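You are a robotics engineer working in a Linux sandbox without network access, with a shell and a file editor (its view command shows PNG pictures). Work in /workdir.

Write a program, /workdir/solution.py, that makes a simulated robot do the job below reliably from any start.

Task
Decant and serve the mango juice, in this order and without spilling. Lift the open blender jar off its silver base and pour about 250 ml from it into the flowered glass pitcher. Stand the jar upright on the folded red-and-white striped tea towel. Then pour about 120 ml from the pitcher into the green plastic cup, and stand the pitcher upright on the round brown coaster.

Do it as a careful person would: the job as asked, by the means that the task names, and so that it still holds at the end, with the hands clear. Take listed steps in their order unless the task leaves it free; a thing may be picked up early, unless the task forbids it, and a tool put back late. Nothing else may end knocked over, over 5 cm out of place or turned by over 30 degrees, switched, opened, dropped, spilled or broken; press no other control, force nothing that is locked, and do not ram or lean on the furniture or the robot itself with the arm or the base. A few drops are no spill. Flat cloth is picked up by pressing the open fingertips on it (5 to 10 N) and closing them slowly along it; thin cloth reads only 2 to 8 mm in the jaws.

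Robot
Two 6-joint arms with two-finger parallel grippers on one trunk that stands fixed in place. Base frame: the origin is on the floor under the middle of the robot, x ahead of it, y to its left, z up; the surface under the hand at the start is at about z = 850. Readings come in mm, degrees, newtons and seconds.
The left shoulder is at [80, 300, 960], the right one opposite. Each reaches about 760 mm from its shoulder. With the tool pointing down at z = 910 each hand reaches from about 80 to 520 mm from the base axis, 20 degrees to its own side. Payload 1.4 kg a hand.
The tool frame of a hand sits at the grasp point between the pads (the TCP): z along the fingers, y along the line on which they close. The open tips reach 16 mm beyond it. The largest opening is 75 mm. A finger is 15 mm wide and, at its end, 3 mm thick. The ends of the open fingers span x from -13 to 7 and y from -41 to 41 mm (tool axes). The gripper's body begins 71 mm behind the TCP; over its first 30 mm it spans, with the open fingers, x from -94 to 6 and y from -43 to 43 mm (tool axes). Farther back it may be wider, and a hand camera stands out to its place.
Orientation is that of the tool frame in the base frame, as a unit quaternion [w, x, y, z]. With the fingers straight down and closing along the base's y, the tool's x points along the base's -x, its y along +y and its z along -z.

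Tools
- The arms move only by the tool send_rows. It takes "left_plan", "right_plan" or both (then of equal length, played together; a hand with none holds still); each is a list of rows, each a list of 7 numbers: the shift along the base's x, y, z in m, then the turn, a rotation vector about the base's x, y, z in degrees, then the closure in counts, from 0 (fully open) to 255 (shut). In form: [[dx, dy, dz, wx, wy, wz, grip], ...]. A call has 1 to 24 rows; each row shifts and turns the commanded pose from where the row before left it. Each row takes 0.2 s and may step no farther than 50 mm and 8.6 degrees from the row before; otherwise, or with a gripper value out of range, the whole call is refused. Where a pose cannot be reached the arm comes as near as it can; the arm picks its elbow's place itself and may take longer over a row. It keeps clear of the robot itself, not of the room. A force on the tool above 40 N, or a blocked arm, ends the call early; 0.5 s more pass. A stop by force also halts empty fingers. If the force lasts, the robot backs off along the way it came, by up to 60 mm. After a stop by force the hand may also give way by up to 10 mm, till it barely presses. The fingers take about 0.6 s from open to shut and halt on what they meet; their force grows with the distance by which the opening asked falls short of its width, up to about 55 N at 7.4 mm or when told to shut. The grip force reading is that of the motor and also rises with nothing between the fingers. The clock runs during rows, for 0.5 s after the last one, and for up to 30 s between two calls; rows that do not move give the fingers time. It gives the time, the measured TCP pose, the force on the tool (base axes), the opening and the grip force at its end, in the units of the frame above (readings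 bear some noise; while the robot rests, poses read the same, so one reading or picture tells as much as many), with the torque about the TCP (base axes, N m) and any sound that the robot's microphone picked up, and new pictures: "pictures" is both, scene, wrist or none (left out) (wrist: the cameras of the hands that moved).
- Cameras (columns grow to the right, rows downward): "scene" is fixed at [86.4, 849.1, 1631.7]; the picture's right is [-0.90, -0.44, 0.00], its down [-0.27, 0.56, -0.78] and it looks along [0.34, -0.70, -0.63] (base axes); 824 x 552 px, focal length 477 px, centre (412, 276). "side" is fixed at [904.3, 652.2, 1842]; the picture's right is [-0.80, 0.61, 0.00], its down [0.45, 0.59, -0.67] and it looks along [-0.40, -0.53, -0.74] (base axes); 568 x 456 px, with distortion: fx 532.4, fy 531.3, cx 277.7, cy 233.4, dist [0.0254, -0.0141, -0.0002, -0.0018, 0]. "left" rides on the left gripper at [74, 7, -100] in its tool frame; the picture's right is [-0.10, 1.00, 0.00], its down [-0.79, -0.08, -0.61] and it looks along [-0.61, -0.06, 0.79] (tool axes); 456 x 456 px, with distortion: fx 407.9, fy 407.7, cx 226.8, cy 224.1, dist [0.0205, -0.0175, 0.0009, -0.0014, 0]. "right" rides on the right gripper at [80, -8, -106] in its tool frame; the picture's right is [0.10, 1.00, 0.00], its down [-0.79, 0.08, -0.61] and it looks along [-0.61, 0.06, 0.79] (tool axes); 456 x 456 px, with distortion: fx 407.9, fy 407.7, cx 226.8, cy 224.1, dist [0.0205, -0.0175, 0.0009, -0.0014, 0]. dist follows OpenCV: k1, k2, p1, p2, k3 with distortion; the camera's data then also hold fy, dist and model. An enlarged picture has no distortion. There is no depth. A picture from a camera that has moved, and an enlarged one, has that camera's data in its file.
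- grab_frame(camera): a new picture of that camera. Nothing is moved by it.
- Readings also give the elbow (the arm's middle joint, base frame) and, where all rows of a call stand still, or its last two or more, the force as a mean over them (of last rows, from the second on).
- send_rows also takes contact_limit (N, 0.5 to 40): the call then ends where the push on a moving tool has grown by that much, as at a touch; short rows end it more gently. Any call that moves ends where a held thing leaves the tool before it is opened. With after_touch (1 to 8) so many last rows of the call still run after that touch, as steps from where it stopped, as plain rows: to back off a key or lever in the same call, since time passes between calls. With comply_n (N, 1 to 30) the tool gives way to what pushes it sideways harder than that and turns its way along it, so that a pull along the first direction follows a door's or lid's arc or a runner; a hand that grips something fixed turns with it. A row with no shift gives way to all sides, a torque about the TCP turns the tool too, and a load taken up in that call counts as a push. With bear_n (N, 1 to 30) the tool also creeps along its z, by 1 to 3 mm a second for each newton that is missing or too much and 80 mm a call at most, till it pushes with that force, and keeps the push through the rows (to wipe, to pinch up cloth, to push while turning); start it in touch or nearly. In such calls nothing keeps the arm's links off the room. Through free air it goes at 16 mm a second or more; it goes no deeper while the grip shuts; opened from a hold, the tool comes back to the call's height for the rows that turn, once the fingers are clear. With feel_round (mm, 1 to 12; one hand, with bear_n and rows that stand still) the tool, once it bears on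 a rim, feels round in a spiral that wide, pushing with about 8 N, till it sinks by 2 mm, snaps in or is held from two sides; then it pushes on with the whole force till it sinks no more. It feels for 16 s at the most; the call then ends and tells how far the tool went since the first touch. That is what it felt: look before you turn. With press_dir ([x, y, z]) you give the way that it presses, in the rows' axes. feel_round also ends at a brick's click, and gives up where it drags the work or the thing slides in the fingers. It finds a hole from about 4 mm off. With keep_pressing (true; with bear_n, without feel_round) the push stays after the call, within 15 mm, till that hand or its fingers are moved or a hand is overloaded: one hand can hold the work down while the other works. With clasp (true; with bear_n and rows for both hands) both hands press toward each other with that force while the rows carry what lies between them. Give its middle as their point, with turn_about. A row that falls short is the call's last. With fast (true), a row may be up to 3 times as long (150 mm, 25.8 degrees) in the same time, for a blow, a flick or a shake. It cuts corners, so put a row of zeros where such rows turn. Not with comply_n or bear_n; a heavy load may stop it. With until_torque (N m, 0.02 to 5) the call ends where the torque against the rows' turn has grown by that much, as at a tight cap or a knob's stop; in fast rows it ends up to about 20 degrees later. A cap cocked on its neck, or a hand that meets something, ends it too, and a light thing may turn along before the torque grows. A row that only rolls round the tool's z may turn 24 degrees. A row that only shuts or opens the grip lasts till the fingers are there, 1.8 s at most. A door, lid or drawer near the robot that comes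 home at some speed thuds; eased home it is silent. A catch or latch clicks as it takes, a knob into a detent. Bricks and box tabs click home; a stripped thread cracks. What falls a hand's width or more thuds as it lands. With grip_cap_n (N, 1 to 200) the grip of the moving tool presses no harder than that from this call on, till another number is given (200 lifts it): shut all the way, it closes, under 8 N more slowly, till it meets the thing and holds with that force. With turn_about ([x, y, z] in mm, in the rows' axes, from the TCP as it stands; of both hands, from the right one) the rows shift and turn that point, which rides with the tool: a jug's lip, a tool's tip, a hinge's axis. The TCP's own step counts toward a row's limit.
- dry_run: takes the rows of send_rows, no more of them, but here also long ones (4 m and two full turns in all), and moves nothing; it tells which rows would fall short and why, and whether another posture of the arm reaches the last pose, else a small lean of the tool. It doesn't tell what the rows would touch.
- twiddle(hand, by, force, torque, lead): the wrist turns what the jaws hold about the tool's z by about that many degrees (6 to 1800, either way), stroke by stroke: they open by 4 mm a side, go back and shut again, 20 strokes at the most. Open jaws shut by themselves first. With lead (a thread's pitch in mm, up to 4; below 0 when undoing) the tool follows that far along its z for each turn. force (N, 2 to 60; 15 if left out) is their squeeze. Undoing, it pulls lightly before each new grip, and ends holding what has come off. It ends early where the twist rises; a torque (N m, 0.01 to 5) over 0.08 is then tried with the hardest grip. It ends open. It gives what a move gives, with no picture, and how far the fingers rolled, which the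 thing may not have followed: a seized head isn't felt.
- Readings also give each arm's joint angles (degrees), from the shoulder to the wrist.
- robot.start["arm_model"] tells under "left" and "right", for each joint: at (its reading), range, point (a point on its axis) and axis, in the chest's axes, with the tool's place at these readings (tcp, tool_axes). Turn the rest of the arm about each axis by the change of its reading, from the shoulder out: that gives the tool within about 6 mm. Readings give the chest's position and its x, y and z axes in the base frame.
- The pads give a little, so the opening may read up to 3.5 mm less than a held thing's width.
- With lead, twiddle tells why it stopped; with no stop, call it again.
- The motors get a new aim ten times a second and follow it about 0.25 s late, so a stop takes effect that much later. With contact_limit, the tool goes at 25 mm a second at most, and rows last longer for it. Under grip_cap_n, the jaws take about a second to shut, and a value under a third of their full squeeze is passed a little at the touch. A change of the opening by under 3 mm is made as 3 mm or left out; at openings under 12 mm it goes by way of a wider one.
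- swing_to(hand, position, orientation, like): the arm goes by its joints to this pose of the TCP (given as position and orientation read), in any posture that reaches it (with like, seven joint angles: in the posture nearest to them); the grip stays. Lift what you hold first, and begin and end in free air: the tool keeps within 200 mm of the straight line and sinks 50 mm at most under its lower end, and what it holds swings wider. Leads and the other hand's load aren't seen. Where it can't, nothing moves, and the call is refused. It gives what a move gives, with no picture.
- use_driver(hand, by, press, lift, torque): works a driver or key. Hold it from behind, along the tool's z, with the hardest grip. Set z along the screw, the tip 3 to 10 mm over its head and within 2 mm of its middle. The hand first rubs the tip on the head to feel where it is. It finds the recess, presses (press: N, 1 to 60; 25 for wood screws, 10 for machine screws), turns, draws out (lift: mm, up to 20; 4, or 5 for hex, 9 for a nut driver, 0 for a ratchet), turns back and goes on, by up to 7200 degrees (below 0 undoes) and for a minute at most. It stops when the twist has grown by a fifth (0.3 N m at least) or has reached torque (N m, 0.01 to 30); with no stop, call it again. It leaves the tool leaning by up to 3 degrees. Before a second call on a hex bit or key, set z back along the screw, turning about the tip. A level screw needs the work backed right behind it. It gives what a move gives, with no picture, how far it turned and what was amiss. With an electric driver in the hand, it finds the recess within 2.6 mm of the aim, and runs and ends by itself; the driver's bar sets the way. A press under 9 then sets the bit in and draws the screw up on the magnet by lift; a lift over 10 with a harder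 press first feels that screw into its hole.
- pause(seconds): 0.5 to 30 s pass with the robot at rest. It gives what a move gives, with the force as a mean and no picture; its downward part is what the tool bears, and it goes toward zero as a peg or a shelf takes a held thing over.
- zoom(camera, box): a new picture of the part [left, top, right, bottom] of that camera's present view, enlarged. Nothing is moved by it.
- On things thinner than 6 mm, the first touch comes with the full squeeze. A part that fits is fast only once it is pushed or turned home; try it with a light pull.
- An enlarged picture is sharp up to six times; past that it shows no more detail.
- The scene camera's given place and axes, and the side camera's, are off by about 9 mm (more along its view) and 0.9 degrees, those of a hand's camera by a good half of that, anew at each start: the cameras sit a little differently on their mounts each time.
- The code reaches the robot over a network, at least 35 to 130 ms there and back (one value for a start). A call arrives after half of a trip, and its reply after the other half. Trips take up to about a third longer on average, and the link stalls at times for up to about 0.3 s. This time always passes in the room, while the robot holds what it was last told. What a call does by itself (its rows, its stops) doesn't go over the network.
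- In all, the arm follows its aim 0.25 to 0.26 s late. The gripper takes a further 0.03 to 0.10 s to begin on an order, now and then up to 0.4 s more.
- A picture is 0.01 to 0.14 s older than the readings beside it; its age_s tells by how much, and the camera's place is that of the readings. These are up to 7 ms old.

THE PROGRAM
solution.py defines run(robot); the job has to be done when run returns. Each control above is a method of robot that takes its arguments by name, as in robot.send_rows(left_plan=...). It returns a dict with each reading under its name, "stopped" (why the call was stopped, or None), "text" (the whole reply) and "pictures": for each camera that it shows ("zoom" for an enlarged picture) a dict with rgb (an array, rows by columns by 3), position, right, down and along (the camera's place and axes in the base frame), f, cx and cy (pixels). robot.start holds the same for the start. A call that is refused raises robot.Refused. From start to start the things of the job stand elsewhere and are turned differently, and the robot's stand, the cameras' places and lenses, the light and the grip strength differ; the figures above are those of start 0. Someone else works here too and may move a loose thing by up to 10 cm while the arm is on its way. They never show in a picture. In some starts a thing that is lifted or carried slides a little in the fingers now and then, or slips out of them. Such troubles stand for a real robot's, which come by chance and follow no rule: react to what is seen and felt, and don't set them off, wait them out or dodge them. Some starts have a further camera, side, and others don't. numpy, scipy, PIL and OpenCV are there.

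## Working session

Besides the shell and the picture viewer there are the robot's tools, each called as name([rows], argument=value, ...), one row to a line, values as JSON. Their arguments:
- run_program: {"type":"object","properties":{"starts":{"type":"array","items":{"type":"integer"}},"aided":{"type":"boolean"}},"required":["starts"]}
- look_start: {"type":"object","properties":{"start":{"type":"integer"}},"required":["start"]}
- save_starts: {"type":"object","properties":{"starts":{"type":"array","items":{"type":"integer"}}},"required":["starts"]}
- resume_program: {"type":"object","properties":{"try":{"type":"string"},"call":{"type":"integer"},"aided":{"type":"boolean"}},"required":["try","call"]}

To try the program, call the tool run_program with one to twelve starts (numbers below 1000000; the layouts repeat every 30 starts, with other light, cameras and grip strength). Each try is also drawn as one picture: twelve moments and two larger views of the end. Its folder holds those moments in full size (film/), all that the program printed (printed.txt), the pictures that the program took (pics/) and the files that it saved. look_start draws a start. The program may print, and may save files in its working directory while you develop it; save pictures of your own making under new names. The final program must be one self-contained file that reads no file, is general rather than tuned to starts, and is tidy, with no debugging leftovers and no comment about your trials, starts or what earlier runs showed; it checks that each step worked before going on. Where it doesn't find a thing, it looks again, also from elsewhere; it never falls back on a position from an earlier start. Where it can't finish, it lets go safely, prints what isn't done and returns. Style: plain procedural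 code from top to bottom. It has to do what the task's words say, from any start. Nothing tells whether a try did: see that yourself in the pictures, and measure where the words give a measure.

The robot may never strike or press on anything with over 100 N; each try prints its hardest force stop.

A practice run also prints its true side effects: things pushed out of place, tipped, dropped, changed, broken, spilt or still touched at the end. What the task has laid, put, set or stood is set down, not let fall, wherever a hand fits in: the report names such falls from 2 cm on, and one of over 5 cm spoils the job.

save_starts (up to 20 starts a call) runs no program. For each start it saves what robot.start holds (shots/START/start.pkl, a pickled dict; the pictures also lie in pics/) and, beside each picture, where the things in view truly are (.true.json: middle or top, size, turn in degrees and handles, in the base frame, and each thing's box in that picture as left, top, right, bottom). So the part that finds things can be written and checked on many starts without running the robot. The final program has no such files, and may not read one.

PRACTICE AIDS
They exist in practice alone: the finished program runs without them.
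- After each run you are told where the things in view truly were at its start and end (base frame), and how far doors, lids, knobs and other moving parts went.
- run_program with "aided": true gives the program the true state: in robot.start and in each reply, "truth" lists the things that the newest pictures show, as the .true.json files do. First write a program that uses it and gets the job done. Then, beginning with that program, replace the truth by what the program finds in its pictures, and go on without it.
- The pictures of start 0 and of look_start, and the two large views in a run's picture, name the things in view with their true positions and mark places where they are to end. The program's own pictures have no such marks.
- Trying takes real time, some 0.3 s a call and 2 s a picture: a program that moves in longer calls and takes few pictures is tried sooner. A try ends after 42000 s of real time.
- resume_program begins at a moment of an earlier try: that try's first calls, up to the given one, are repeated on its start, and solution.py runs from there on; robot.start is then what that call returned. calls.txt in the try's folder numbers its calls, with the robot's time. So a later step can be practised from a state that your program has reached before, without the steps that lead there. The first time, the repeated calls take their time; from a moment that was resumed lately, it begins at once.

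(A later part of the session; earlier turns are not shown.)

```bash
cd /workdir && cat src/a_geo.py src/b_shapes.py
```

```text
"""Decant juice from the blender jar into the pitcher, then serve a cup of it.

Lengths are in mm, angles in degrees, forces in N and volumes in ml.  Poses are 4 x 4
matrices; most functions take whole arrays of them.  A thing's frame has its origin under
the middle of its foot, z along its axis and x toward its handle.
"""
import cv2
import numpy as np
from scipy.spatial import cKDTree
from scipy.spatial.transform import Rotation

JAR_POUR = 250.0
CUP_POUR = 120.0
COUNTER = 850.0
HANDS = {"left": 1.0, "right": -1.0}
OTHER = {"left": "right", "right": "left"}
UP = np.array([0.0, 0.0, 1.0])

S = {}      # what the program knows and has commanded; filled by run()


class GiveUp(Exception):
    """A step cannot be done safely."""


class Stopped(GiveUp):
    """An arm has met something."""


class Slipped(GiveUp):
    """A vessel has left the jaws."""


# ---------------------------------------------------------------- poses

def shift(x=0.0, y=0.0, z=0.0):
    xyz = np.stack(np.broadcast_arrays(x, y, z), -1)
    T = np.tile(np.eye(4), xyz.shape[:-1] + (1, 1))
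    T[..., :3, 3] = xyz
    return T


def turn(axis, angle):
    a = np.radians(angle)
    i, j = ("xyz".index(axis) + 1) % 3, ("xyz".index(axis) + 2) % 3
    T = np.tile(np.eye(4), np.shape(a) + (1, 1))
    T[..., i, i] = T[..., j, j] = np.cos(a)
    T[..., j, i], T[..., i, j] = np.sin(a), -np.sin(a)
    return T


def inv(T):
    return np.linalg.inv(T)


def place(T):
    return T[..., :3, 3]


def carry(T, points):
    """Points (n, 3) of the frame T, in the outer frame."""
    return np.asarray(points, float) @ np.swapaxes(T[..., :3, :3], -1, -2) + T[..., None, :3, 3]


def nudge(T, d):
    """T shifted by d[:3] and turned about its own origin by the rotation vector d[3:]."""
    d = np.asarray(d, float)
    R = Rotation.from_rotvec(np.radians(d[..., 3:]).reshape(-1, 3)).as_matrix()
    out = shift(*np.moveaxis(place(T) + d[..., :3], -1, 0))
    out[..., :3, :3] = R.reshape(d.shape[:-1] + (3, 3)) @ T[..., :3, :3]
    return out


def between(A, B):
    """The d for which nudge(A, d) is B."""
    R = B[..., :3, :3] @ np.swapaxes(A[..., :3, :3], -1, -2)
    w = Rotation.from_matrix(R.reshape(-1, 3, 3)).as_rotvec().reshape(R.shape[:-1])
    return np.concatenate([place(B) - place(A), np.degrees(w)], -1)


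def blend(A, B, n=12):
    return nudge(A, np.linspace(0, 1, n)[:, None] * between(A, B))


def size(v):
    return np.linalg.norm(v, axis=-1)


def unit(v):
    return v / np.maximum(size(v), 1e-9)[..., None]


def yaw_of(T):
    return np.degrees(np.arctan2(T[..., 1, 0], T[..., 0, 0]))


def tilt_of(T):
    return np.degrees(np.arccos(np.clip(T[..., 2, 2], -1, 1)))


def upright(point, yaw):
    return shift(*np.moveaxis(np.asarray(point, float), -1, 0)) @ turn("z", yaw)


def ring(r, z, n=12):
    a = np.arange(n) * 2 * np.pi / n
    return np.stack([r * np.cos(a), r * np.sin(a), np.full(n, float(z))], -1)


def together(*balls):
    """Several sets of balls (centres, radii) as one."""
    return tuple(np.concatenate(part) for part in zip(*balls))


def grid(*values):
    return [v.ravel() for v in np.meshgrid(*values, indexing="ij")]


def pointing(yaw, pitch):
    """The tool with its fingers toward yaw and pitch below level, its camera underneath."""
    return turn("z", yaw) @ turn("y", 90.0 + np.asarray(pitch))


# ---------------------------------------------------------------- the arms

ARM_ROOT = np.array([60.0, 300.0, 960.0])
SHOULDER, UPPER_ARM, FOREARM, WRIST = 20.0, 264.0, 252.3, 74.0
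WRIST_IN_TOOL = np.array([-43.7, 0.0, -166.4])
ELBOW_STRAIGHT = 13.76
JOINT_LOW = np.array([-148, -88, -90, -88, 2, -118.0])
JOINT_HIGH = np.array([173, 118, 175, 88, 178, 118.0])
STIFFNESS = np.radians([80, 80, 80, 10, 10, 10.0]) * 1000      # N mm per degree
FRICTION = np.array([0.12, 0.4, 0.5, 0.42, 0.3, 0.3])          # degrees of lag
FRICTION_PER_SAG = np.array([0, 0.09, 0.07, 0.025, 0.025, 0.015])
NO_LOAD = np.zeros(4)       # a load is (weight * its place in the tool frame, weight)

# Balls (x, y, z, radius) round the hand in the tool frame: fingers, body, wrist and camera.
HAND_BALLS = np.array([
    [-5, 0, -4, 30], [-18, 30, -52, 36], [-18, -30, -52, 36], [-22, 0, -86, 46],
    [-66, 0, -86, 46], [-44, 0, -128, 38], [-44, 0, -166, 44], [12, 0, -130, 14],
    [45, 0, -120, 14], [78, 0, -110, 22.0]])


def joints_for(hand, T):
    """Joint angles for a tool pose; beyond reach, the elbow's angle falls under straight."""
    s = HANDS[hand]
    x, y, z = T[..., :3, 0], T[..., :3, 1], T[..., :3, 2]
    d = carry(T, WRIST_IN_TOOL[None])[..., 0, :] - ARM_ROOT * [1, s, 1]
    swing = np.arctan2(d[..., 1], d[..., 0])
    out = np.stack([np.cos(swing), np.sin(swing), 0 * swing], -1)
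    pitch = np.arctan2((z * out).sum(-1), z[..., 2])
    pitch = np.where(pitch < -1.0, pitch + 2 * np.pi, pitch)
    r = np.hypot(d[..., 0], d[..., 1]) - SHOULDER - WRIST * np.sin(pitch)
    h = d[..., 2] - WRIST * np.cos(pitch)
    c = (r * r + h * h - UPPER_ARM ** 2 - FOREARM ** 2) / (2 * UPPER_ARM * FOREARM)
    elbow = np.arccos(np.clip(c, -1, 1)) - np.maximum(c - 1, 0)
    q2 = np.arctan2(r, h) - np.arctan2(FOREARM * np.sin(elbow), UPPER_ARM + FOREARM * np.cos(elbow))
    q3 = elbow + np.radians(ELBOW_STRAIGHT)
    q5 = np.pi / 2 + s * np.arcsin(np.clip((z * np.cross(UP, out)).sum(-1), -1, 1))
    under = out * np.cos(pitch)[..., None] - UP * np.sin(pitch)[..., None]
    q6 = s * np.arctan2((under * y).sum(-1), (under * x).sum(-1))
    return np.degrees(np.stack([-s * swing, q2, q3, pitch - q2 - q3, q5, q6], -1))


def arm_frames(hand, q):
    """The frames of the six joints and of the tool."""
    s = HANDS[hand]
    root = shift(*(ARM_ROOT * [1, s, 1])) @ turn("z", -s * q[..., 0])
    shoulder = root @ shift(SHOULDER) @ turn("y", q[..., 1])
    elbow = shoulder @ shift(z=UPPER_ARM) @ turn("y", q[..., 2] - ELBOW_STRAIGHT)
    pitch = elbow @ shift(z=FOREARM) @ turn("y", q[..., 3] + ELBOW_STRAIGHT)
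    yaw = pitch @ shift(z=WRIST) @ turn("x", -s * (q[..., 4] - 90))
    roll = yaw @ turn("z", -s * q[..., 5])
    return root, shoulder, elbow, pitch, yaw, roll, roll @ shift(*-WRIST_IN_TOOL)


def tool_at(hand, q):
    return arm_frames(hand, q)[-1]


def sag(hand, q, load):
    """How far each joint must be commanded beyond its aim to bear a load."""
    s = HANDS[hand]
    *frames, tool = arm_frames(hand, q)
    moment = (tool[..., :3, :] @ load[..., None])[..., 0]
    torques = [sign * (F[..., :3, axis] * np.cross(moment - load[..., 3:] * place(F), UP)).sum(-1)
               for F, axis, sign in zip(frames, (2, 1, 1, 1, 0, 2), (-s, 1, 1, 1, -s, -s))]
    return np.stack(torques, -1) / STIFFNESS


def joint_room(hand, q, load=NO_LOAD):
    """Degrees left to the joint limits with this load, or the reach left in steps of 1.5 mm."""
    q = q - S["pose"][hand]
    both = np.stack([q, q + sag(hand, q, load)]) if load[3] else q[None]
    bend = q[..., 2] - ELBOW_STRAIGHT
    reach = np.where(bend > 0, bend ** 2 / 51, bend / 0.44)
    return np.minimum(np.minimum(both - JOINT_LOW, JOINT_HIGH - both).min((0, -1)), reach / 1.5)


def arm_balls(hand, q):
    """Centres and radii of balls that cover the hand and the arm."""
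    _, shoulder, elbow, pitch, _, _, tool = arm_frames(hand, q)
    along = np.array([0.25, 0.5, 0.75, 1.0])[:, None] * UP
    centres = [carry(tool, HAND_BALLS[:, :3]), carry(pitch, [[0, 0, 37], [-58, 0, 68]]),
               carry(elbow, along * FOREARM), carry(shoulder, along * UPPER_ARM)]
    return np.concatenate(centres, -2), np.r_[HAND_BALLS[:, 3], 42, 42, 46, 36, 34, 42, 42, 42, 42, 50]


# ---------------------------------------------------------------- the things

# Upright cones (x, bottom z, top z, bottom radius, top radius) that cover each thing.
BULK = {
    "jar": [(0, 0, 232, 53, 64), (82, 55, 232, 16, 16), (104, 55, 232, 15, 15)],
    "pitcher": [(0, 0, 165, 70, 42), (0, 165, 216, 42, 49), (-48, 195, 216, 8, 12),
                (66, 180, 207, 14, 14), (91, 100, 200, 11, 11)],
    "cup": [(0, 0, 100, 29, 38)],
    "glass": [(0, 0, 125, 35, 35)],
    "blender": [(0, 0, 112, 110, 110), (0, 112, 165, 98, 62)],
    "towel": [(0, 0, 17, 100, 100)],
    "coaster": [(0, 0, 6, 50, 50)],
}
HEIGHT = {name: max(cone[2] for cone in cones) for name, cones in BULK.items()}
# Balls (z, radius) that stand for a thing where it hides another.
SCREEN = {
    "jar": [(35, 54), (85, 56), (135, 56), (185, 58)],
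    "pitcher": [(35, 66), (95, 55), (160, 42)],
    "cup": [(28, 30), (50, 31), (72, 33)],
    "blender": [(50, 85), (90, 85), (115, 75)],
}
JAR_SEAT = 150.0        # the jar's foot above the foot of the blender

# The inside of each vessel as (radius, z), the tip of its spout, and its weight and centre.
INSIDE = {
    "jar": [(45.5, 14), (45.5, 38), (46.7, 50), (51.4, 74), (56, 167), (59.5, 232)],
    "pitcher": [(56, 5), (62, 10), (64, 18), (64.5, 28), (63, 40), (53, 92), (43.5, 137), (39.3, 167),
                (40, 187), (45, 205), (48, 214)],
    "cup": [(26, 3), (35, 100)],
}
LIP = {"jar": np.array([-66.0, 0, 232]), "pitcher": np.array([-59.0, 0, 216])}
EMPTY = {"jar": (5.9, [14, 0, 85]), "pitcher": (8.2, [8, 0, 95])}
JUICE_WEIGHT = 0.0103

# Where the lip is held while tilting: (tilt, distance back from the mouth, height over it).
POUR_PATH = {
    "jar": np.array([(0, 110, 170), (30, 70, 145), (50, 30, 98), (60, 10, 70), (70, 4, 48),
                     (80, 4, 33), (95, 4, 26)]),
    "pitcher": np.array([(0, 60, 260), (30, 50, 235), (50, 30, 180), (70, 8, 92), (80, 4, 48),
                         (88, 4, 32), (105, 4, 30)]),
}


def skin(name):
    """Points on the outside of a thing."""
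    rings = [ring(r0 + (r1 - r0) * t, z0 + (z1 - z0) * t, 10 if r0 > 20 else 2) + [x, 0, 0]
             for x, z0, z1, r0, r1 in BULK[name] for t in np.linspace(0, 1, 2 + (z1 - z0) // 80)]
    return np.concatenate(rings)


def inner_radius(name, z):
    r, zs = np.array(INSIDE[name], float).T
    return np.interp(z, zs, r, left=0)


def volume_under(name, level):
    z = np.linspace(INSIDE[name][0][1], max(level, INSIDE[name][0][1]), 60)
    return np.pi * np.mean(inner_radius(name, z) ** 2) * (z[-1] - z[0]) / 1000


def level_of(name, volume):
    z = np.linspace(INSIDE[name][0][1], HEIGHT[name], 60)
    return np.interp(volume, [volume_under(name, level) for level in z], z)


def cells(name, tilt):
    """Millilitre by millilitre, the inside of a tilted vessel from its lowest place up."""
    x, z = grid(np.arange(-69, 70, 2.0), np.arange(1, HEIGHT[name], 2.0))
    ml = 2 * np.sqrt(np.maximum(inner_radius(name, z) ** 2 - x * x, 0)) * 4 / 1000
    height = x * np.sin(np.radians(tilt)) + z * np.cos(np.radians(tilt))
    order = np.argsort(np.where(ml > 0, height, np.inf))[:np.count_nonzero(ml)]
    return np.stack([x, 0 * x, z], -1)[order], height[order], ml[order]


def kept_at(name, tilt):
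    """What a vessel can still hold at this tilt."""
    _, height, ml = cells(name, tilt)
    r, z = np.array(INSIDE[name][1:], float).T
    brink = (z * np.cos(np.radians(tilt)) - r * np.sin(np.radians(tilt)))[z > 150].max()
    return ml[height < brink].sum()


def tilt_keeping(name, volume):
    tilts = np.arange(105, 30, -2.5)
    return np.interp(volume, [kept_at(name, t) for t in tilts], tilts)


def load_of(name, grasp, tilt=0.0):
    """The load on a tool that holds the vessel at the pose grasp of the vessel's frame."""
    weight, centre = EMPTY[name]
    points, _, ml = cells(name, tilt)
    juice = JUICE_WEIGHT * ml * (np.cumsum(ml) <= S["juice"][name])
    return inv(grasp) @ np.r_[weight * np.array(centre) + juice @ points, weight + juice.sum()]


def handle_grasps(name):
    """Tool poses across the handle, from either side: the jaws close toward the vessel."""
    if name == "jar":
        side, pitch, z = grid([-90, 90], [-20, -15, -11, -8, -4, 0, 5], [108, 134])
        bar = shift(101 + 0.04 * z, 0, z) @ turn("y", 2.3)
    else:
        side, pitch, z = grid([-90, 90], np.arange(0, 31, 5), [137])
        bar = shift(93, 0, z)
    return bar @ pointing(side, pitch) @ shift(z=8)


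def rim_grasps():
    """Tool poses that pinch the pitcher's rim lengthwise, away from its spout and handle."""
    spot, side, pitch = grid([-130, -110, -90, -70, -50, 50, 70, 90, 110, 130], [-1, 1], [20, 30, 40])
    lean = turn("z", spot) @ shift(40, 8 * side, 204) @ turn("y", 10)
    return lean @ pointing(90 * side, pitch)


def pouring(name, mouth, yaw, tilt):
    """The pose of a vessel at this tilt on its way to pour into the given mouth."""
    tilts, back, height = POUR_PATH[name].T
    lip = shift(np.interp(tilt, tilts, back), 0, np.interp(tilt, tilts, height))
    return upright(mouth, yaw) @ lip @ turn("y", -np.asarray(tilt)) @ shift(*-LIP[name])


def top_of(name):
    return place(located(name)) + HEIGHT[name] * UP
```

```bash
cd /workdir && cat src/c_know.py src/d_move.py src/g_tell.py
```

```text
# ---------------------------------------------------------------- what is known, and how well
#
# One Kalman filter holds the poses of the things and of the cameras, and the offsets of the
# joints from their readings.  A hand's camera and a held vessel hang on that hand.

OFFSET_SPREAD = np.array([0.8, 1.5, 1.7, 2.5, 1.5, 2.4])


def spread(mm, degrees):
    """The covariance of a pose with these standard deviations."""
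    return np.diag(np.r_[np.broadcast_to(mm, 3), np.broadcast_to(degrees, 3)] ** 2.0)


def standing_spread(mm, yaw):
    return spread([mm, mm, 0.5], [0.15, 0.15, yaw])


def grip_spread(name, mm, degrees):
    """The covariance of a held vessel that shifts and turns about the grasp point."""
    T = S["pose"][name]
    A = between(T, nudge(np.eye(4), 0.01 * np.eye(6)) @ T).T / 0.01
    return A @ spread(mm, degrees) @ A.T


def block(name):
    k = 6 * S["order"].index(name)
    return slice(k, k + 6)


def believe(name, value, cov, parent=None):
    """Start a pose, or an arm's offsets, afresh."""
    if name not in S["order"]:
        S["order"].append(name)
        S["cov"] = np.pad(S["cov"], (0, 6))
    S["pose"][name], S["parent"][name] = value, parent
    S["cov"][block(name)] = S["cov"][:, block(name)] = 0
    doubt(name, cov)


def doubt(name, cov):
    S["cov"][block(name), block(name)] += cov


def posture(hand):
    """The true angles of an arm's joints."""
    return S["read"][hand] + S["pose"][hand]


def located(name, dx=None):
    """The pose of a tool, camera or thing, optionally for a change dx of the filter's state."""
    if name is None:
        return np.eye(4)
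    d = np.zeros(6) if dx is None else dx[..., block(name)]
    if name in HANDS:
        return tool_at(name, posture(name) + d)
    return located(S["parent"][name], dx) @ nudge(S["pose"][name], d)


def seen_from(frame, name):
    """A pose in another frame, and its derivative by the filter's state."""
    dx = np.eye(len(S["cov"])) * 0.01
    T = inv(located(frame)) @ located(name)
    return T, between(T, inv(located(frame, dx)) @ located(name, dx)).T / 0.01


def hang(name, parent):
    """Let a thing move with a hand from now on, or with none."""
    T, H = seen_from(parent, name)
    F = np.eye(len(S["cov"]))
    F[block(name)] = H
    S["cov"], S["pose"][name], S["parent"][name] = F @ S["cov"] @ F.T, T, parent


def correct(H, residual, noise):
    """Take in the measurement H dx = residual, which has the covariance noise."""
    P = S["cov"]
    gain = np.linalg.solve(H @ P @ H.T + noise, H @ P).T
    P = P - gain @ H @ P
    S["cov"], dx = (P + P.T) / 2, gain @ residual
    for name in S["order"]:
        if name in HANDS:
            S["pose"][name] = S["pose"][name] + dx[block(name)]
            S[name]["aim"] = S[name]["aim"] + dx[block(name)]
        else:
            S["pose"][name] = nudge(S["pose"][name], dx[block(name)])


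def camera_pose(picture):
    T = shift(*picture["position"])
    axes = np.array([picture["right"], picture["down"], picture["along"]], float).T
    T[:3, :3] = Rotation.from_matrix(axes).as_matrix()
    return T


def reading(reply, hand):
    w, x, y, z = reply[hand + "_orientation"]
    T = shift(*reply[hand + "_position"])
    T[:3, :3] = Rotation.from_quat([x, y, z, w]).as_matrix()
    return T


def take_readings(reply):
    """Follow the arms' readings; play in the joints and in the grip adds doubt as they move."""
    read = {hand: np.delete(reply[hand + "_joint angles"], 2) for hand in HANDS}
    for hand in HANDS:
        moved = np.minimum(np.abs(read[hand] - S["read"][hand]).max() / 15, 1)
        doubt(hand, np.diag((0.12 * OFFSET_SPREAD) ** 2) * moved)
        if S[hand]["holds"]:
            doubt(S[hand]["holds"], grip_spread(S[hand]["holds"], 0.8, 0.6) * moved)
        S[hand].update(width=reply[hand + "_gripper_width"], squeeze=reply[hand + "_grip_force"])
    S["read"] = read


def begin(robot):
    start = robot.start
    S.clear()
    S.update(robot=robot, random=np.random.default_rng(1), pose={}, parent={}, order=[], cov=np.zeros((0, 0)),
             found=[], lens={}, done=0, clutter=UNSURVEYED, juice={"jar": 430.0, "pitcher": 0.0, "cup": 0.0},
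             read={hand: np.delete(start[hand + "_joint angles"], 2) for hand in HANDS})
    for hand in HANDS:
        S[hand] = dict(aim=S["read"][hand], command=reading(start, hand), trim=np.zeros(6), lag=np.zeros(6),
                       load=NO_LOAD, holds=None, gripped=0.0, opening=75.0, width=75.0)
        believe(hand, np.zeros(6), np.diag(OFFSET_SPREAD ** 2))
    for camera, picture in start["pictures"].items():
        S["lens"][camera] = dict(picture, size=np.array(picture["rgb"].shape[1::-1]), white=white_of(picture["rgb"]))
        if camera in HANDS:
            believe(camera + " camera", inv(reading(start, camera)) @ camera_pose(picture), spread(4.5, 0.35), camera)
        else:
            believe(camera + " camera", camera_pose(picture), spread(8.0, 0.7))


# ---------------------------------------------------------------- moving a soft arm

def rows_for(hand, postures, loads):
    """Rows that command the postures, each beyond its aim by the sag and the friction."""
    arm, rows = S[hand], []
    grip = int(round(255 * (1 - arm["opening"] / 75)))
    for q, load in zip(postures, loads):
        arm["lag"] = np.clip(arm["lag"] + 8 * (q - arm["aim"]), -1, 1)
        bend = sag(hand, q, load)
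        lead = (FRICTION + FRICTION_PER_SAG * np.abs(bend)) * arm["lag"]
        command = tool_at(hand, np.clip(q - S["pose"][hand] + bend + lead + arm["trim"], JOINT_LOW, JOINT_HIGH))
        step = between(arm["command"], command)
        parts = int(max(size(step[:3]) / 49, size(step[3:]) / 8.5)) + 1
        rows += [[*map(float, step / parts * [0.001, 0.001, 0.001, 1, 1, 1]), grip]] * parts
        arm.update(aim=q, load=load, command=command)
    return rows


def play(hand, rows):
    """Send rows to the robot; gives why it stopped, if it did."""
    for k in range(0, len(rows), 24):
        reply = S["robot"].send_rows(**{hand + "_plan": rows[k:k + 24]})
        take_readings(reply)
        if reply["stopped"]:
            S[hand].update(aim=posture(hand), command=reading(reply, hand))
            return reply["stopped"]
    return None


def send(hand, postures, loads):
    """Command the postures, and check that the arm went on and that it still holds its vessel."""
    arm = S[hand]
    stopped = play(hand, rows_for(hand, postures, loads))
    if arm["holds"] and (arm["squeeze"] < 10 or arm["width"] < 0.4 * arm["gripped"]):
        raise Slipped(f"the {arm['holds']} slipped out of the {hand} hand")
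    if stopped:
        if arm["holds"]:
            play(hand, rows_for(hand, [arm["aim"]], [arm["load"]]))     # a stop takes the lead for the sag away
        raise Stopped(f"the {hand} arm was {stopped}")


def follow(hand, path, pace=1.0, load=None, rows=2):
    """Ease along a path of postures, while the load changes to the given one."""
    arm = S[hand]
    path = np.vstack([arm["aim"], path])
    tools = tool_at(hand, path)
    steps = between(tools[:-1], tools[1:])
    lengths = [size(steps[:, :3]) / 22, size(steps[:, 3:]) / 4, abs(np.diff(path, axis=0)).max(-1) / 5]
    way = np.r_[0, np.cumsum(np.max(lengths, 0) / pace + 1e-6)]
    calls = int(way[-1] / 22) + 1
    rows = max(int(way[-1] / calls) + 2, rows)
    t = np.linspace(0, 1, rows + 1)[1:]
    first, last = arm["load"], arm["load"] if load is None else load
    for k in range(calls):
        share = (k + t - 0.4 * np.sin(2 * np.pi * t) / (2 * np.pi)) / calls
        postures = np.stack([np.interp(share * way[-1], way, joint) for joint in path.T], -1)
        send(hand, postures, first + share[:, None] * (last - first))


def aimed(hand):
    return tool_at(hand, S[hand]["aim"])


def slide(hand, tools, **how):
    """Move the tool through the given poses on straight lines."""
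    corners = np.concatenate([aimed(hand)[None], tools.reshape(-1, 4, 4)])
    line = np.concatenate([blend(A, B, 7)[1:] for A, B in zip(corners, corners[1:])])
    follow(hand, joints_for(hand, line), **how)


def go(hand, path):
    follow(hand, path, 0.9 if S[hand]["holds"] else 1.4)


def travel(hand, T):
    """Take the tool to the pose T, round whatever is in the way."""
    go(hand, route(hand, joints_for(hand, T)))


def settle(hand, mm=1.5):
    """Trim the command until the arm is where it aims."""
    arm = S[hand]
    for _ in range(3):
        off = between(located(hand), aimed(hand))
        if size(off[:3]) < mm and size(off[3:]) < 0.4 * mm:
            return
        arm["trim"] = np.clip(arm["trim"] + 0.7 * (arm["aim"] - posture(hand)), -6, 6)
        follow(hand, arm["aim"])


def relax(hand):
    """Aim at where the arm is, so that it pushes no more than its load needs."""
    S[hand].update(aim=posture(hand), trim=np.zeros(6), lag=np.zeros(6))


def set_jaws(hand, opening):
    S[hand]["opening"] = opening
    follow(hand, S[hand]["aim"], rows=5)


def wait(seconds):
    take_readings(S["robot"].pause(seconds=seconds))


# ---------------------------------------------------------------- measuring the juice

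# For each vessel: the colour channel that red is held against, and a clear step of that tint.
TINT = {"jar": (2, 0.2), "pitcher": (2, 0.04), "cup": (1, 0.2)}
# Circles (radius, z): the cup is seen into through its mouth, the pitcher under its refracting neck.
WINDOW = {"cup": (34, 100), "pitcher": (48, 139)}
LEVEL_ERROR = {"jar": 1.2, "pitcher": 0.8, "cup": 1.2}
CLEAR = 0.3


def level_in(view, name):
    """The height of the juice's edge on a vessel's far wall, how clear it is, and the lowest height in view."""
    T = seen_from(view["camera"] + " camera", name)[0]
    eye, up = place(inv(T)), unit(located(name)[2, :3])
    levels = np.arange(INSIDE[name][0][1], 0.8 * HEIGHT[name], 0.25)[:, None]
    a = np.arctan2(-eye[1], -eye[0]) + np.radians(np.linspace(-55, 55, 45))
    out, z = np.stack([np.cos(a), np.sin(a), 0 * a], -1), levels + 0 * a
    for _ in range(2):
        z = levels - inner_radius(name, np.maximum(z, levels[0])) * (out @ up) / up[2]
    wall = out * inner_radius(name, np.maximum(z, levels[0]))[..., None] + z[..., None] * UP
    pixels = (project(view, carry(T, wall)) - 0.5).astype(np.float32)
    rgb = cv2.GaussianBlur(view["rgb"].astype(np.float32), (0, 0), 1) / S["lens"][view["camera"]]["white"]
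    other, step = TINT[name]
    tint = (rgb[..., 0] - rgb[..., other]) / (rgb[..., 0] + rgb[..., other] + 0.05)
    tint[covered_in(view, name, size(eye))] = np.nan
    tint = cv2.remap(tint.astype(np.float32), pixels, None, cv2.INTER_LINEAR, borderValue=np.nan)
    if name in WINDOW:
        r, top = WINDOW[name]
        crossing = wall + (eye - wall) * (top - wall[..., 2:]) / np.maximum(eye[2] - wall[..., 2:], 1)
        tint[((size(crossing[..., :2]) > r) == (name == "cup")) & (eye[2] > top)] = np.nan
    drop = cv2.filter2D(tint, -1, np.r_[np.ones(8), 0, -np.ones(8)][:, None] / 8)
    count = np.isfinite(drop).sum(1)
    clear = np.nansum(np.tanh(drop / step), 1) / np.maximum(count, 16)
    clear[count < 8] = 0
    k = np.argmax(clear)
    near = slice(max(k - 8, 0), k + 9)
    weight = np.maximum(clear[near] - 0.6 * clear[k], 1e-9)
    return np.average(levels[near, 0], weights=weight), clear[k], levels[np.argmax(count >= 12), 0]


def juice_in(name, views):
    """The juice in a vessel by these pictures: its volume and variance, or None; and the least volume in view."""
    found, least = [], np.inf
    for view in through(views):
        ray = unit(place(located(view["camera"] + " camera") - located(name)))
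        level, clear, lowest = level_in(view, name)
        if clear > CLEAR and level > lowest + 1:
            error = (LEVEL_ERROR[name] / np.sqrt(1 - ray[2] ** 2)) / min(2 * clear, 1)
            found.append((volume_under(name, level), volume_under(name, level + error) - volume_under(name, level)))
        elif lowest > INSIDE[name][0][1]:
            least = min(least, volume_under(name, lowest + 3))
    return found, least
```

```bash
cd /workdir && cat src/h_task.py
```

```text
# ---------------------------------------------------------------- looking round

def rest_pose(hand):
    return shift(290, 430 * HANDS[hand], 1230) @ pointing(15 * HANDS[hand], 35)


def rest(hand):
    if size(place(located(hand) - rest_pose(hand))) > 40:
        travel(hand, rest_pose(hand))


def raise_arms():
    """Lift both hands straight up out of the things, then draw them back."""
    for hand in HANDS:
        check_fingers(hand)
        x, y, z = place(located(hand))
        pitches, path = np.arange(90, 15, -5), []
        for height in np.linspace(z + 40, COUNTER + 290, 6):
            tools = shift(x, y, height) @ pointing(0, pitches)
            wanted = np.interp(height, [COUNTER + 130, COUNTER + 290], [90, 45])
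            fit = np.minimum(joint_room(hand, joints_for(hand, tools)), 4) - np.abs(pitches - wanted) / 50
            path.append(tools[np.argmax(fit)])
        slide(hand, np.array(path + [rest_pose(hand)]), pace=1.4)
        check_fingers(hand)


def move_to_look(hand, points, elevation, distance, balls, avoid=None):
    """Bring an empty hand's camera to where it sees the points; tells whether it could."""
    avoid = together(other_arm(hand), avoid) if avoid else other_arm(hand)
    for tool in viewpoints(hand, points, elevation, distance, balls, avoid):
        try:
            path = route(hand, joints_for(hand, tool))
        except GiveUp:
            continue
        S[hand]["opening"] = 75.0
        go(hand, path)
        return True
    return False


def free_hands(name):
    """The empty hands, the one nearest to a thing first."""
    hands = [hand for hand in HANDS if not S[hand]["holds"]]
    return sorted(hands, key=lambda hand: -HANDS[hand] * place(located(name))[1])


def close_look(hand, name, elevation):
    """Pictures of a standing thing from a hand that is brought near it, and from the fixed cameras."""
    move_to_look(hand, outline_of(name), elevation, 350, blockers(hand, name))
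    return pictures(fixed_cameras() + [hand], name)


def inspect(name, first=None):
    """Make sure where a standing thing is, from one place after another."""
    hands = sorted(free_hands(name), key=lambda hand: hand != first)
    for elevation in (20 if name == "jar" else 35, 55):
        for hand in hands:
            if recognised(name, close_look(hand, name, elevation)):
                return hand
            rest(hand)
    raise GiveUp(f"cannot see the {name}")


def sweep(bands, elevation):
    """Pictures of the counter's front and of its back from each hand, for these distances to its side."""
    views = []
    for hand, side in HANDS.items():
        for xs, zs, rise in (([360, 520, 680], [30], elevation), ([720, 820], [160, 340], elevation - 35)):
            for y in bands:
                points = np.stack(grid(xs, side * y + np.array([-150, 0, 150]), COUNTER + np.array(zs)), -1)
                if move_to_look(hand, points, rise, 490, blockers(hand)):
                    views.append(snap(hand))
            bands = bands[::-1]
        rest(hand)
    return views


def survey():
    """Find the things of the job and the tumblers that stand among them."""
    tiles = [np.stack(grid([340, 820], [y - 190, y + 190], [COUNTER, COUNTER + 230]), -1) for y in (-560, -190, 190, 540)]
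    views = [view for camera in fixed_cameras() for tile in tiles if (view := snap(camera, tile, 10))]
    for bands, elevation in (([400, 120], 50), ([600, 260, -40], 65), ([500, 180], 38)):
        views += sweep(bands, elevation)
        for name in ("jar", "cup", "pitcher", "towel", "coaster"):
            found = [] if name in S["found"] else candidates(name, views, WORKTOP, COUNTER + JAR_SEAT * (name == "jar"))
            if found and found[0][0] > 1.4 * SURE:
                pin(name, found[0][1], views)
        if len(S["found"]) == 5:
            break
    else:
        raise GiveUp("cannot find all the things; found: " + ", ".join(S["found"]))
    S["found"].append("blender")
    believe("blender", shift(z=-JAR_SEAT) @ located("jar"), standing_spread(5, 1))
    for name in ("jar", "pitcher"):
        close = []
        for elevation, hand in [(elevation, hand) for elevation in (25, 50) for hand in free_hands(name)]:
            close += close_look(hand, name, elevation)
            rest(hand)
            if find_handle(name, close):
                break
        else:
            raise GiveUp(f"cannot see the handle of the {name}")
        views += close
        if name == "jar":
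            weigh_jar(close)
    believe("blender", shift(z=-JAR_SEAT) @ located("jar"), standing_spread(5, 1))
    hand = free_hands("cup")[0]
    move_to_look(hand, outline_of("cup") + [110, 0, 0], 45, 420, blockers(hand))
    views.append(snap(hand))
    rest(hand)
    for k, (score, point) in enumerate(candidates("glass", views, WORKTOP, COUNTER)):
        if score > 7 and gap(point[None] + 60 * UP, 0.0, standing()) > 25:
            pin(f"glass {k}", point, views)
    S["clutter"] = SURVEYED


def weigh_jar(views):
    """Tell from the pictures how much juice the jar holds."""
    found = juice_in("jar", views)[0]
    if found:
        volumes, errors = np.array(found).T
        S["juice"]["jar"] = np.clip(np.average(volumes, weights=errors ** -2), JAR_POUR, 900)


def moved(name, before, mm=20.0):
    off = between(before, located(name))
    return size(off[:3]) > mm or (name in HANDLE and size(off[3:]) > 0.6 * mm)


def approach(hand, T, name):
    """Travel to the pose T by a standing thing; False if that turns out on the way to have moved."""
    before = located(name)
    path = route(hand, joints_for(hand, T))
    far = np.flatnonzero(size(place(tool_at(hand, path) - T)) > 130)
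    if len(far) > 4:
        go(hand, path[:far[-1] + 1])
        look(fixed_cameras() + list(HANDS), name)
        if moved(name, before):
            return False
        path = path[far[-1] + 1:]
    go(hand, path)
    return True


# ---------------------------------------------------------------- taking and leaving a vessel

JAW_GAP = 42.0      # the opening for going round a handle or a rim


def reach_grasp(hand, name, grasp):
    """Guide the open jaws round a grasp by the hand's camera; False if the vessel is not there."""
    planned, way = located(name), way_in(grasp)
    S[hand]["opening"] = 75.0
    if not approach(hand, planned @ way[0], name):
        return False
    for step, stop in enumerate((0, 0, 2, 4)):
        if stop == 2:
            set_jaws(hand, JAW_GAP)
        slide(hand, located(name) @ way[max(stop - 1, 0):stop + 1], pace=0.45)
        settle(hand)
        seen = look([hand] + fixed_cameras() * (step == 0), name)
        if (stop == 0 and not seen) or moved(name, planned, 35):
            slide(hand, planned @ way[stop::-1], pace=0.5)
            return False
    slide(hand, located(name) @ grasp, pace=0.3)
    settle(hand)
    return True


def draw_off(hand, grasp):
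    """Open the jaws and take them back from a grasp."""
    relax(hand)
    S[hand].update(holds=None, load=NO_LOAD)
    set_jaws(hand, JAW_GAP)
    slide(hand, located(hand) @ inv(grasp) @ way_out(grasp), pace=0.45)


def check_hold(hand, *cameras):
    """See how the vessel sits in the hand."""
    name = S[hand]["holds"]
    if not look([hand, *cameras], name) and not look(fixed_cameras() + [OTHER[hand]], name):
        doubt(name, grip_spread(name, 3, 3))


def grip_and_lift(hand, name, grasp, height):
    """Shut the jaws, take over the vessel's weight bit by bit and raise it; False if they hold nothing."""
    arm = S[hand]
    set_jaws(hand, 0.0)
    if not 1.5 < arm["width"] < 24:
        draw_off(hand, grasp)
        return False
    relax(hand)
    arm.update(holds=name, gripped=arm["width"], grasp=grasp, taken=located(name))
    hang(name, hand)
    doubt(name, grip_spread(name, 3, 2))
    look([hand], name)
    for share in (0.35, 0.6, 0.8, 1):
        slide(hand, shift(z=1.5) @ aimed(hand), load=share * load_of(name, holding(hand)[1]), rows=4)
    slide(hand, shift(z=min(height, 22) - 3) @ aimed(hand), pace=0.2)
    doubt(name, grip_spread(name, 3, 2))
    check_hold(hand, *fixed_cameras())
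    if height > 22:
        slide(hand, shift(z=height - 22) @ aimed(hand), pace=0.45)
    return True


def put(hand, pose, **how):
    """Move the held vessel through the given poses."""
    slide(hand, pose @ holding(hand)[1], **how)


def let_go(hand, spot, grasp):
    """Lower the held vessel till the spot bears it, open the jaws and draw the hand off."""
    name, load = S[hand]["holds"], S[hand]["load"]
    slide(hand, shift(z=-6) @ upright(spot, yaw_of(located(hand) @ inv(grasp))) @ grasp, pace=0.15)
    for share in (0.65, 0.3, 0):
        follow(hand, S[hand]["aim"], load=share * load, rows=4)
    T = located(name)
    believe(name, upright([*place(T)[:2], spot[2]], yaw_of(T)), standing_spread(10, 8) + spread([0, 0, 2], 0))
    draw_off(hand, grasp)


def regain(name):
    """After a slip, take the hand away and find the vessel; it must have stayed upright."""
    hand = S["parent"][name]
    T, taken = located(name), S[hand]["taken"]
    z = taken[2, 3] if size(place(T - taken)[:2]) < 60 else COUNTER + 5
    believe(name, upright([*place(T)[:2], z], yaw_of(T)), spread([12, 12, 4], [2, 2, 8]))
    draw_off(hand, S[hand]["grasp"])
    inspect(name, hand)


def shift_pitcher(options, keep_clear):
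    """Take the pitcher by its rim, and turn and shift it just over the counter."""
    hand, grasp, goal = choose_shift(options, keep_clear)
    rest(OTHER[hand])
    if reach_grasp(hand, "pitcher", grasp):
        start = located("pitcher")
        if grip_and_lift(hand, "pitcher", grasp, 14):
            put(hand, shift(z=16) @ blend(start, goal, 6), pace=0.5)
            check_hold(hand)
            let_go(hand, place(goal), holding(hand)[1])
    inspect("pitcher", hand)


def ready_pitcher(into):
    """See to it that the pitcher's handle can be reached and that it leaves room for the jar."""
    options, keep_clear = serving_options("pitcher", into, "coaster"), None
    if on_blender():
        hand, grasp, _ = choose_grasp("jar", serving_options("jar", "pitcher", "towel"), ["pitcher"])
        keep_clear = swept(hand, located("jar") @ way_in(grasp))
    for wanted in (5.5, 4, 3, TIGHT) if keep_clear else (TIGHT, TIGHT, 0):
        beside = gap(*keep_clear, {"pitcher": located("pitcher")}) / 2.5 if keep_clear else ROOMY
        if min(choose_grasp("pitcher", options)[2], beside) >= wanted:
            return
        shift_pitcher(options, keep_clear)


def look_round():
    """Check by the fixed cameras where the loose things stand."""
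    for name in ("pitcher", "cup", "coaster", "towel"):
        if not S["parent"][name] and size(place(located(name) - located("jar"))[:2]) > 50:
            look(fixed_cameras(), name)


def pick_up(name, into, onto):
    """Lift a vessel by its handle and bring it clear of where it stood."""
    for _ in range(5):
        look_round()
        ready_pitcher(into if name == "pitcher" else "cup")
        hand, grasp, free = choose_grasp(name, serving_options(name, into, onto))
        if free < -3:
            raise GiveUp(f"the handle of the {name} is out of reach")
        rest(OTHER[hand])
        before = located(name)
        if inspect(name, hand) != hand or moved(name, before):
            rest(OTHER[hand])
            hand, grasp, _ = choose_grasp(name, serving_options(name, into, onto))
        if reach_grasp(hand, name, grasp) and grip_and_lift(hand, name, grasp, lift_of(name)):
            if name == "jar" and on_blender():
                inward = 60 * unit((ARM_ROOT * [1, HANDS[hand], 1] - place(located(hand))) * [1, 1, 0])
                put(hand, shift(*np.array([inward * 0.2 + 8 * UP, inward + 28 * UP]).T) @ located(name), pace=0.3)
            check_hold(hand)
            return
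    raise GiveUp(f"could not grip the {name}")


def standing_grasp(hand, spot):
    """The yaw for standing a vessel down, and how far it must lean for the arm to have room."""
    name, held = holding(hand)
    around = standing("towel", "coaster")
    for share in (0, 0.25, 0.5, 0.75, 1):
        free = stand_room(hand, name, eased(held, S[hand]["grasp"], share), spot, around)
        if free.max() > 3:
            break
    return best_yaw(free, yaw_of(located(name))), share


def stand(name, onto):
    """Stand the held vessel upright on the middle of a flat thing; tells whether it is there."""
    hand = S["parent"][name]
    watcher, before = OTHER[hand], located(onto)
    rest(watcher)
    yaw, share = standing_grasp(hand, top_of(onto))
    held = eased(holding(hand)[1], S[hand]["grasp"], share)
    column = shift(z=np.array([0, 70, CARRY_HEIGHT - top_of(onto)[2]])) @ upright(top_of(onto), yaw)
    if not approach(hand, column[-1] @ held, onto):
        return False
    points = np.concatenate([carry(shift(z=30) @ column[0], skin(name)), outline_of(onto)])
    move_to_look(watcher, points, 25, 400, blockers(watcher, name), swept(hand, column @ held, name, held))
    cameras = [hand, watcher] + fixed_cameras()
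    if not look(cameras, onto, name):
        inspect(onto)
        rest(watcher)
    for height in (50, 16):
        if moved(onto, before):
            break
        held = eased(holding(hand)[1], S[hand]["grasp"], share)
        slide(hand, shift(z=height) @ upright(top_of(onto), yaw) @ held, pace=0.5)
        settle(hand, 2.5)
        look(cameras, name, onto)
    if moved(onto, before):
        slide(hand, column[-1] @ held, pace=0.5)
        return False
    let_go(hand, top_of(onto), eased(holding(hand)[1], S[hand]["grasp"], share))
    if not look(cameras, name, onto):
        inspect(name)
    rest(watcher)
    rest(hand)
    return size(place(located(name) - located(onto))[:2]) < OFF_CENTRE[onto]


OFF_CENTRE = {"towel": 35.0, "coaster": 22.0}


def put_aside(hand):
    """Stand the held vessel on a free place of the counter."""
    name, held = holding(hand)
    spots = np.stack(grid([400, 460], HANDS[hand] * np.arange(-100, 500, 60), [COUNTER]), -1)
    free = [min(stand_room(hand, name, held, spot, standing()).max(), gap(spot[None], 60.0, standing()) / 2.5)
            for spot in spots]
    spot = spots[np.argmax(free)]
    yaw, share = standing_grasp(hand, spot)
    held = eased(held, S[hand]["grasp"], share)
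    travel(hand, upright([*spot[:2], CARRY_HEIGHT], yaw) @ held)
    slide(hand, upright(spot + 20 * UP, yaw) @ held, pace=0.5)
    let_go(hand, spot, held)


# ---------------------------------------------------------------- pouring
#
# The juice is poured in a few short tilts.  After each, the vessel keeps what its shape holds at
# that tilt and some more, which is learnt from the level that the juice has reached.

HELD_BACK = {"jar": (50.0, 35.0), "pitcher": (45.0, 20.0)}      # that extra, and its doubt
ENOUGH = 0.95


def tilt_to(hand, into, yaw, tilt, pace):
    """Tilt the held vessel along its path over the mouth of another."""
    name, held = holding(hand)
    tilts = np.linspace(S["tilt"], tilt, 2 + int(abs(tilt - S["tilt"]) / 10))[1:]
    S["tilt"] = tilt
    slide(hand, pour_tools(name, top_of(into), yaw, tilts, held, S[hand]["grasp"]), pace=pace,
          load=load_of(name, held, tilt))


def watch_pour(hand, into, yaw, tilts):
    """Place the free hand's camera to see the lip, the mouth under it and the juice."""
    name, held = holding(hand)
    poses = pouring(name, top_of(into), yaw, tilts)
    lip = carry(poses[-1], skin(name)[skin(name)[:, 2] > 150])
    juice = carry(located(into), ring(30, 100, 60) if into == "cup" else ring(60, 22, 60))
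    balls = together(blockers(*HANDS, name, into), screen_of(name, poses[0]),
                     arm_balls(hand, joints_for(hand, poses[0] @ held)))
    tools = pour_tools(name, top_of(into), yaw, np.arange(0, tilts[-1] + 15, 12), held, S[hand]["grasp"])
    elevation, distance = (62, 340) if into == "cup" else (22, 420)
    move_to_look(OTHER[hand], np.concatenate([lip, outline_of(into), juice]), elevation, distance, balls,
                 swept(hand, tools, name, held))


def take_level(into, views, poured):
    """Correct what is thought to have been poured by the level in the pictures."""
    found, least = juice_in(into, views)
    if not found and poured > least:
        found = [(0.8 * least, 0.25 * least)]
    for volume, error in sorted(found, key=lambda reading: abs(reading[0] - poured)):
        if abs(volume - poured) < 4 * np.sqrt(S["doubt"] + error ** 2):
            gain = S["doubt"] / (S["doubt"] + error ** 2)
            S["held back"] -= gain * (volume - poured)
            poured, S["doubt"] = poured + gain * (volume - poured), (1 - gain) * S["doubt"]
    return poured


def pour_once(hand, name, into, yaw, amount):
    """One tilt that should pour the amount, and back to where nothing runs."""
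    juice = S["juice"]
    tilt = min(tilt_keeping(name, juice[name] - amount - S["held back"]), POUR_PATH[name][-1, 0])
    back = tilt_keeping(name, juice[name] - amount) - 22
    tilt_to(hand, into, yaw, tilt - 9, 0.6)
    tilt_to(hand, into, yaw, tilt, 0.2)
    wait(1.2)
    flown = max(juice[name] - kept_at(name, tilt_of(located(name))) - S["held back"], 0)
    juice[name], juice[into] = juice[name] - flown, juice[into] + flown
    tilt_to(hand, into, yaw, back, 0.6)
    wait(1.5)
    S["doubt"] += (0.04 * juice[into] + 3) ** 2


def pour(name, into, amount):
    """Tilt the held vessel over another until that has got the amount; False if that has moved."""
    hand, juice = S["parent"][name], S["juice"]
    held, planned, before = holding(hand)[1], S[hand]["grasp"], located(into)
    cameras = [hand, OTHER[hand]] + fixed_cameras()
    rest(OTHER[hand])
    free = pour_room(hand, name, held, planned, top_of(into), standing("towel", "coaster"))
    yaw = best_yaw(free, yaw_of(located(name)))
    if not approach(hand, pour_tools(name, top_of(into), yaw, 0.0, held, planned), into):
        return False
    onset = tilt_keeping(name, juice[name])
    watch_pour(hand, into, yaw, np.array([onset - 18, onset + 12]))
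    if not look(cameras, into, name):
        inspect(into)
        watch_pour(hand, into, yaw, np.array([onset - 18, onset + 12]))
    S["tilt"] = 0.0
    try:
        for tilt in (0.55 * onset, onset - 18):
            if moved(into, before, 30):
                return False
            tilt_to(hand, into, yaw, tilt, 0.6)
            settle(hand, 3)
            look(cameras, into, name)
        for _ in range(7):
            if juice[into] > ENOUGH * amount or moved(into, before, 30):
                break
            pour_once(hand, name, into, yaw, min(amount - juice[into], 0.62 * amount))
            look(cameras, into, name)
            views = [view for view in pictures(cameras[1:], into, margin=20) if take_fit(fit_to(view, into, into))]
            poured = take_level(into, views, juice[into])
            juice[name], juice[into] = juice[name] + juice[into] - poured, poured
        else:
            raise GiveUp(f"the {name} gives no more juice")
        return juice[into] > ENOUGH * amount
    finally:
        if S["tilt"] and S[hand]["squeeze"] > 10:
            tilt_to(hand, into, yaw, 0.0, 0.7)
            check_hold(hand, OTHER[hand])


# ---------------------------------------------------------------- the job

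STEPS = ["pour from the jar into the pitcher", "stand the jar on the towel",
         "pour from the pitcher into the cup", "stand the pitcher on the coaster"]


def serve(name, into, onto, amount):
    """Pour from a vessel and stand it down; a step that something gets in the way of is begun anew."""
    S["held back"], S["doubt"] = HELD_BACK[name][0], HELD_BACK[name][1] ** 2
    poured, stops = False, 0
    for _ in range(14):
        try:
            if not S["parent"][name]:
                pick_up(name, None if poured else into, onto)
            elif not poured:
                poured = pour(name, into, amount)
                S["done"] += int(poured)
            elif stand(name, onto):
                S["done"] += 1
                return
        except Slipped:
            regain(next(S[hand]["holds"] for hand in HANDS if S[hand]["holds"]))
        except Stopped:
            stops += 1
            if stops > 2:
                raise
    raise GiveUp(f"too many troubles with the {name}")


def wind_up():
    """Stand down whatever is still held, and take the hands away."""
    for hand in sorted(HANDS, key=lambda hand: bool(S[hand]["holds"])):
        try:
            if S[hand]["holds"]:
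                put_aside(hand)
            rest(hand)
        except (GiveUp, S["robot"].Refused) as why:
            print(f"The {hand} arm stays where it is: {why}.")


def run(robot):
    begin(robot)
    try:
        raise_arms()
        survey()
        serve("jar", "pitcher", "towel", JAR_POUR)
        serve("pitcher", "cup", "coaster", CUP_POUR)
    except (GiveUp, robot.Refused) as why:
        print(f"Stopped: {why}. Not done: {'; '.join(STEPS[S['done']:])}.")
        wind_up()
```

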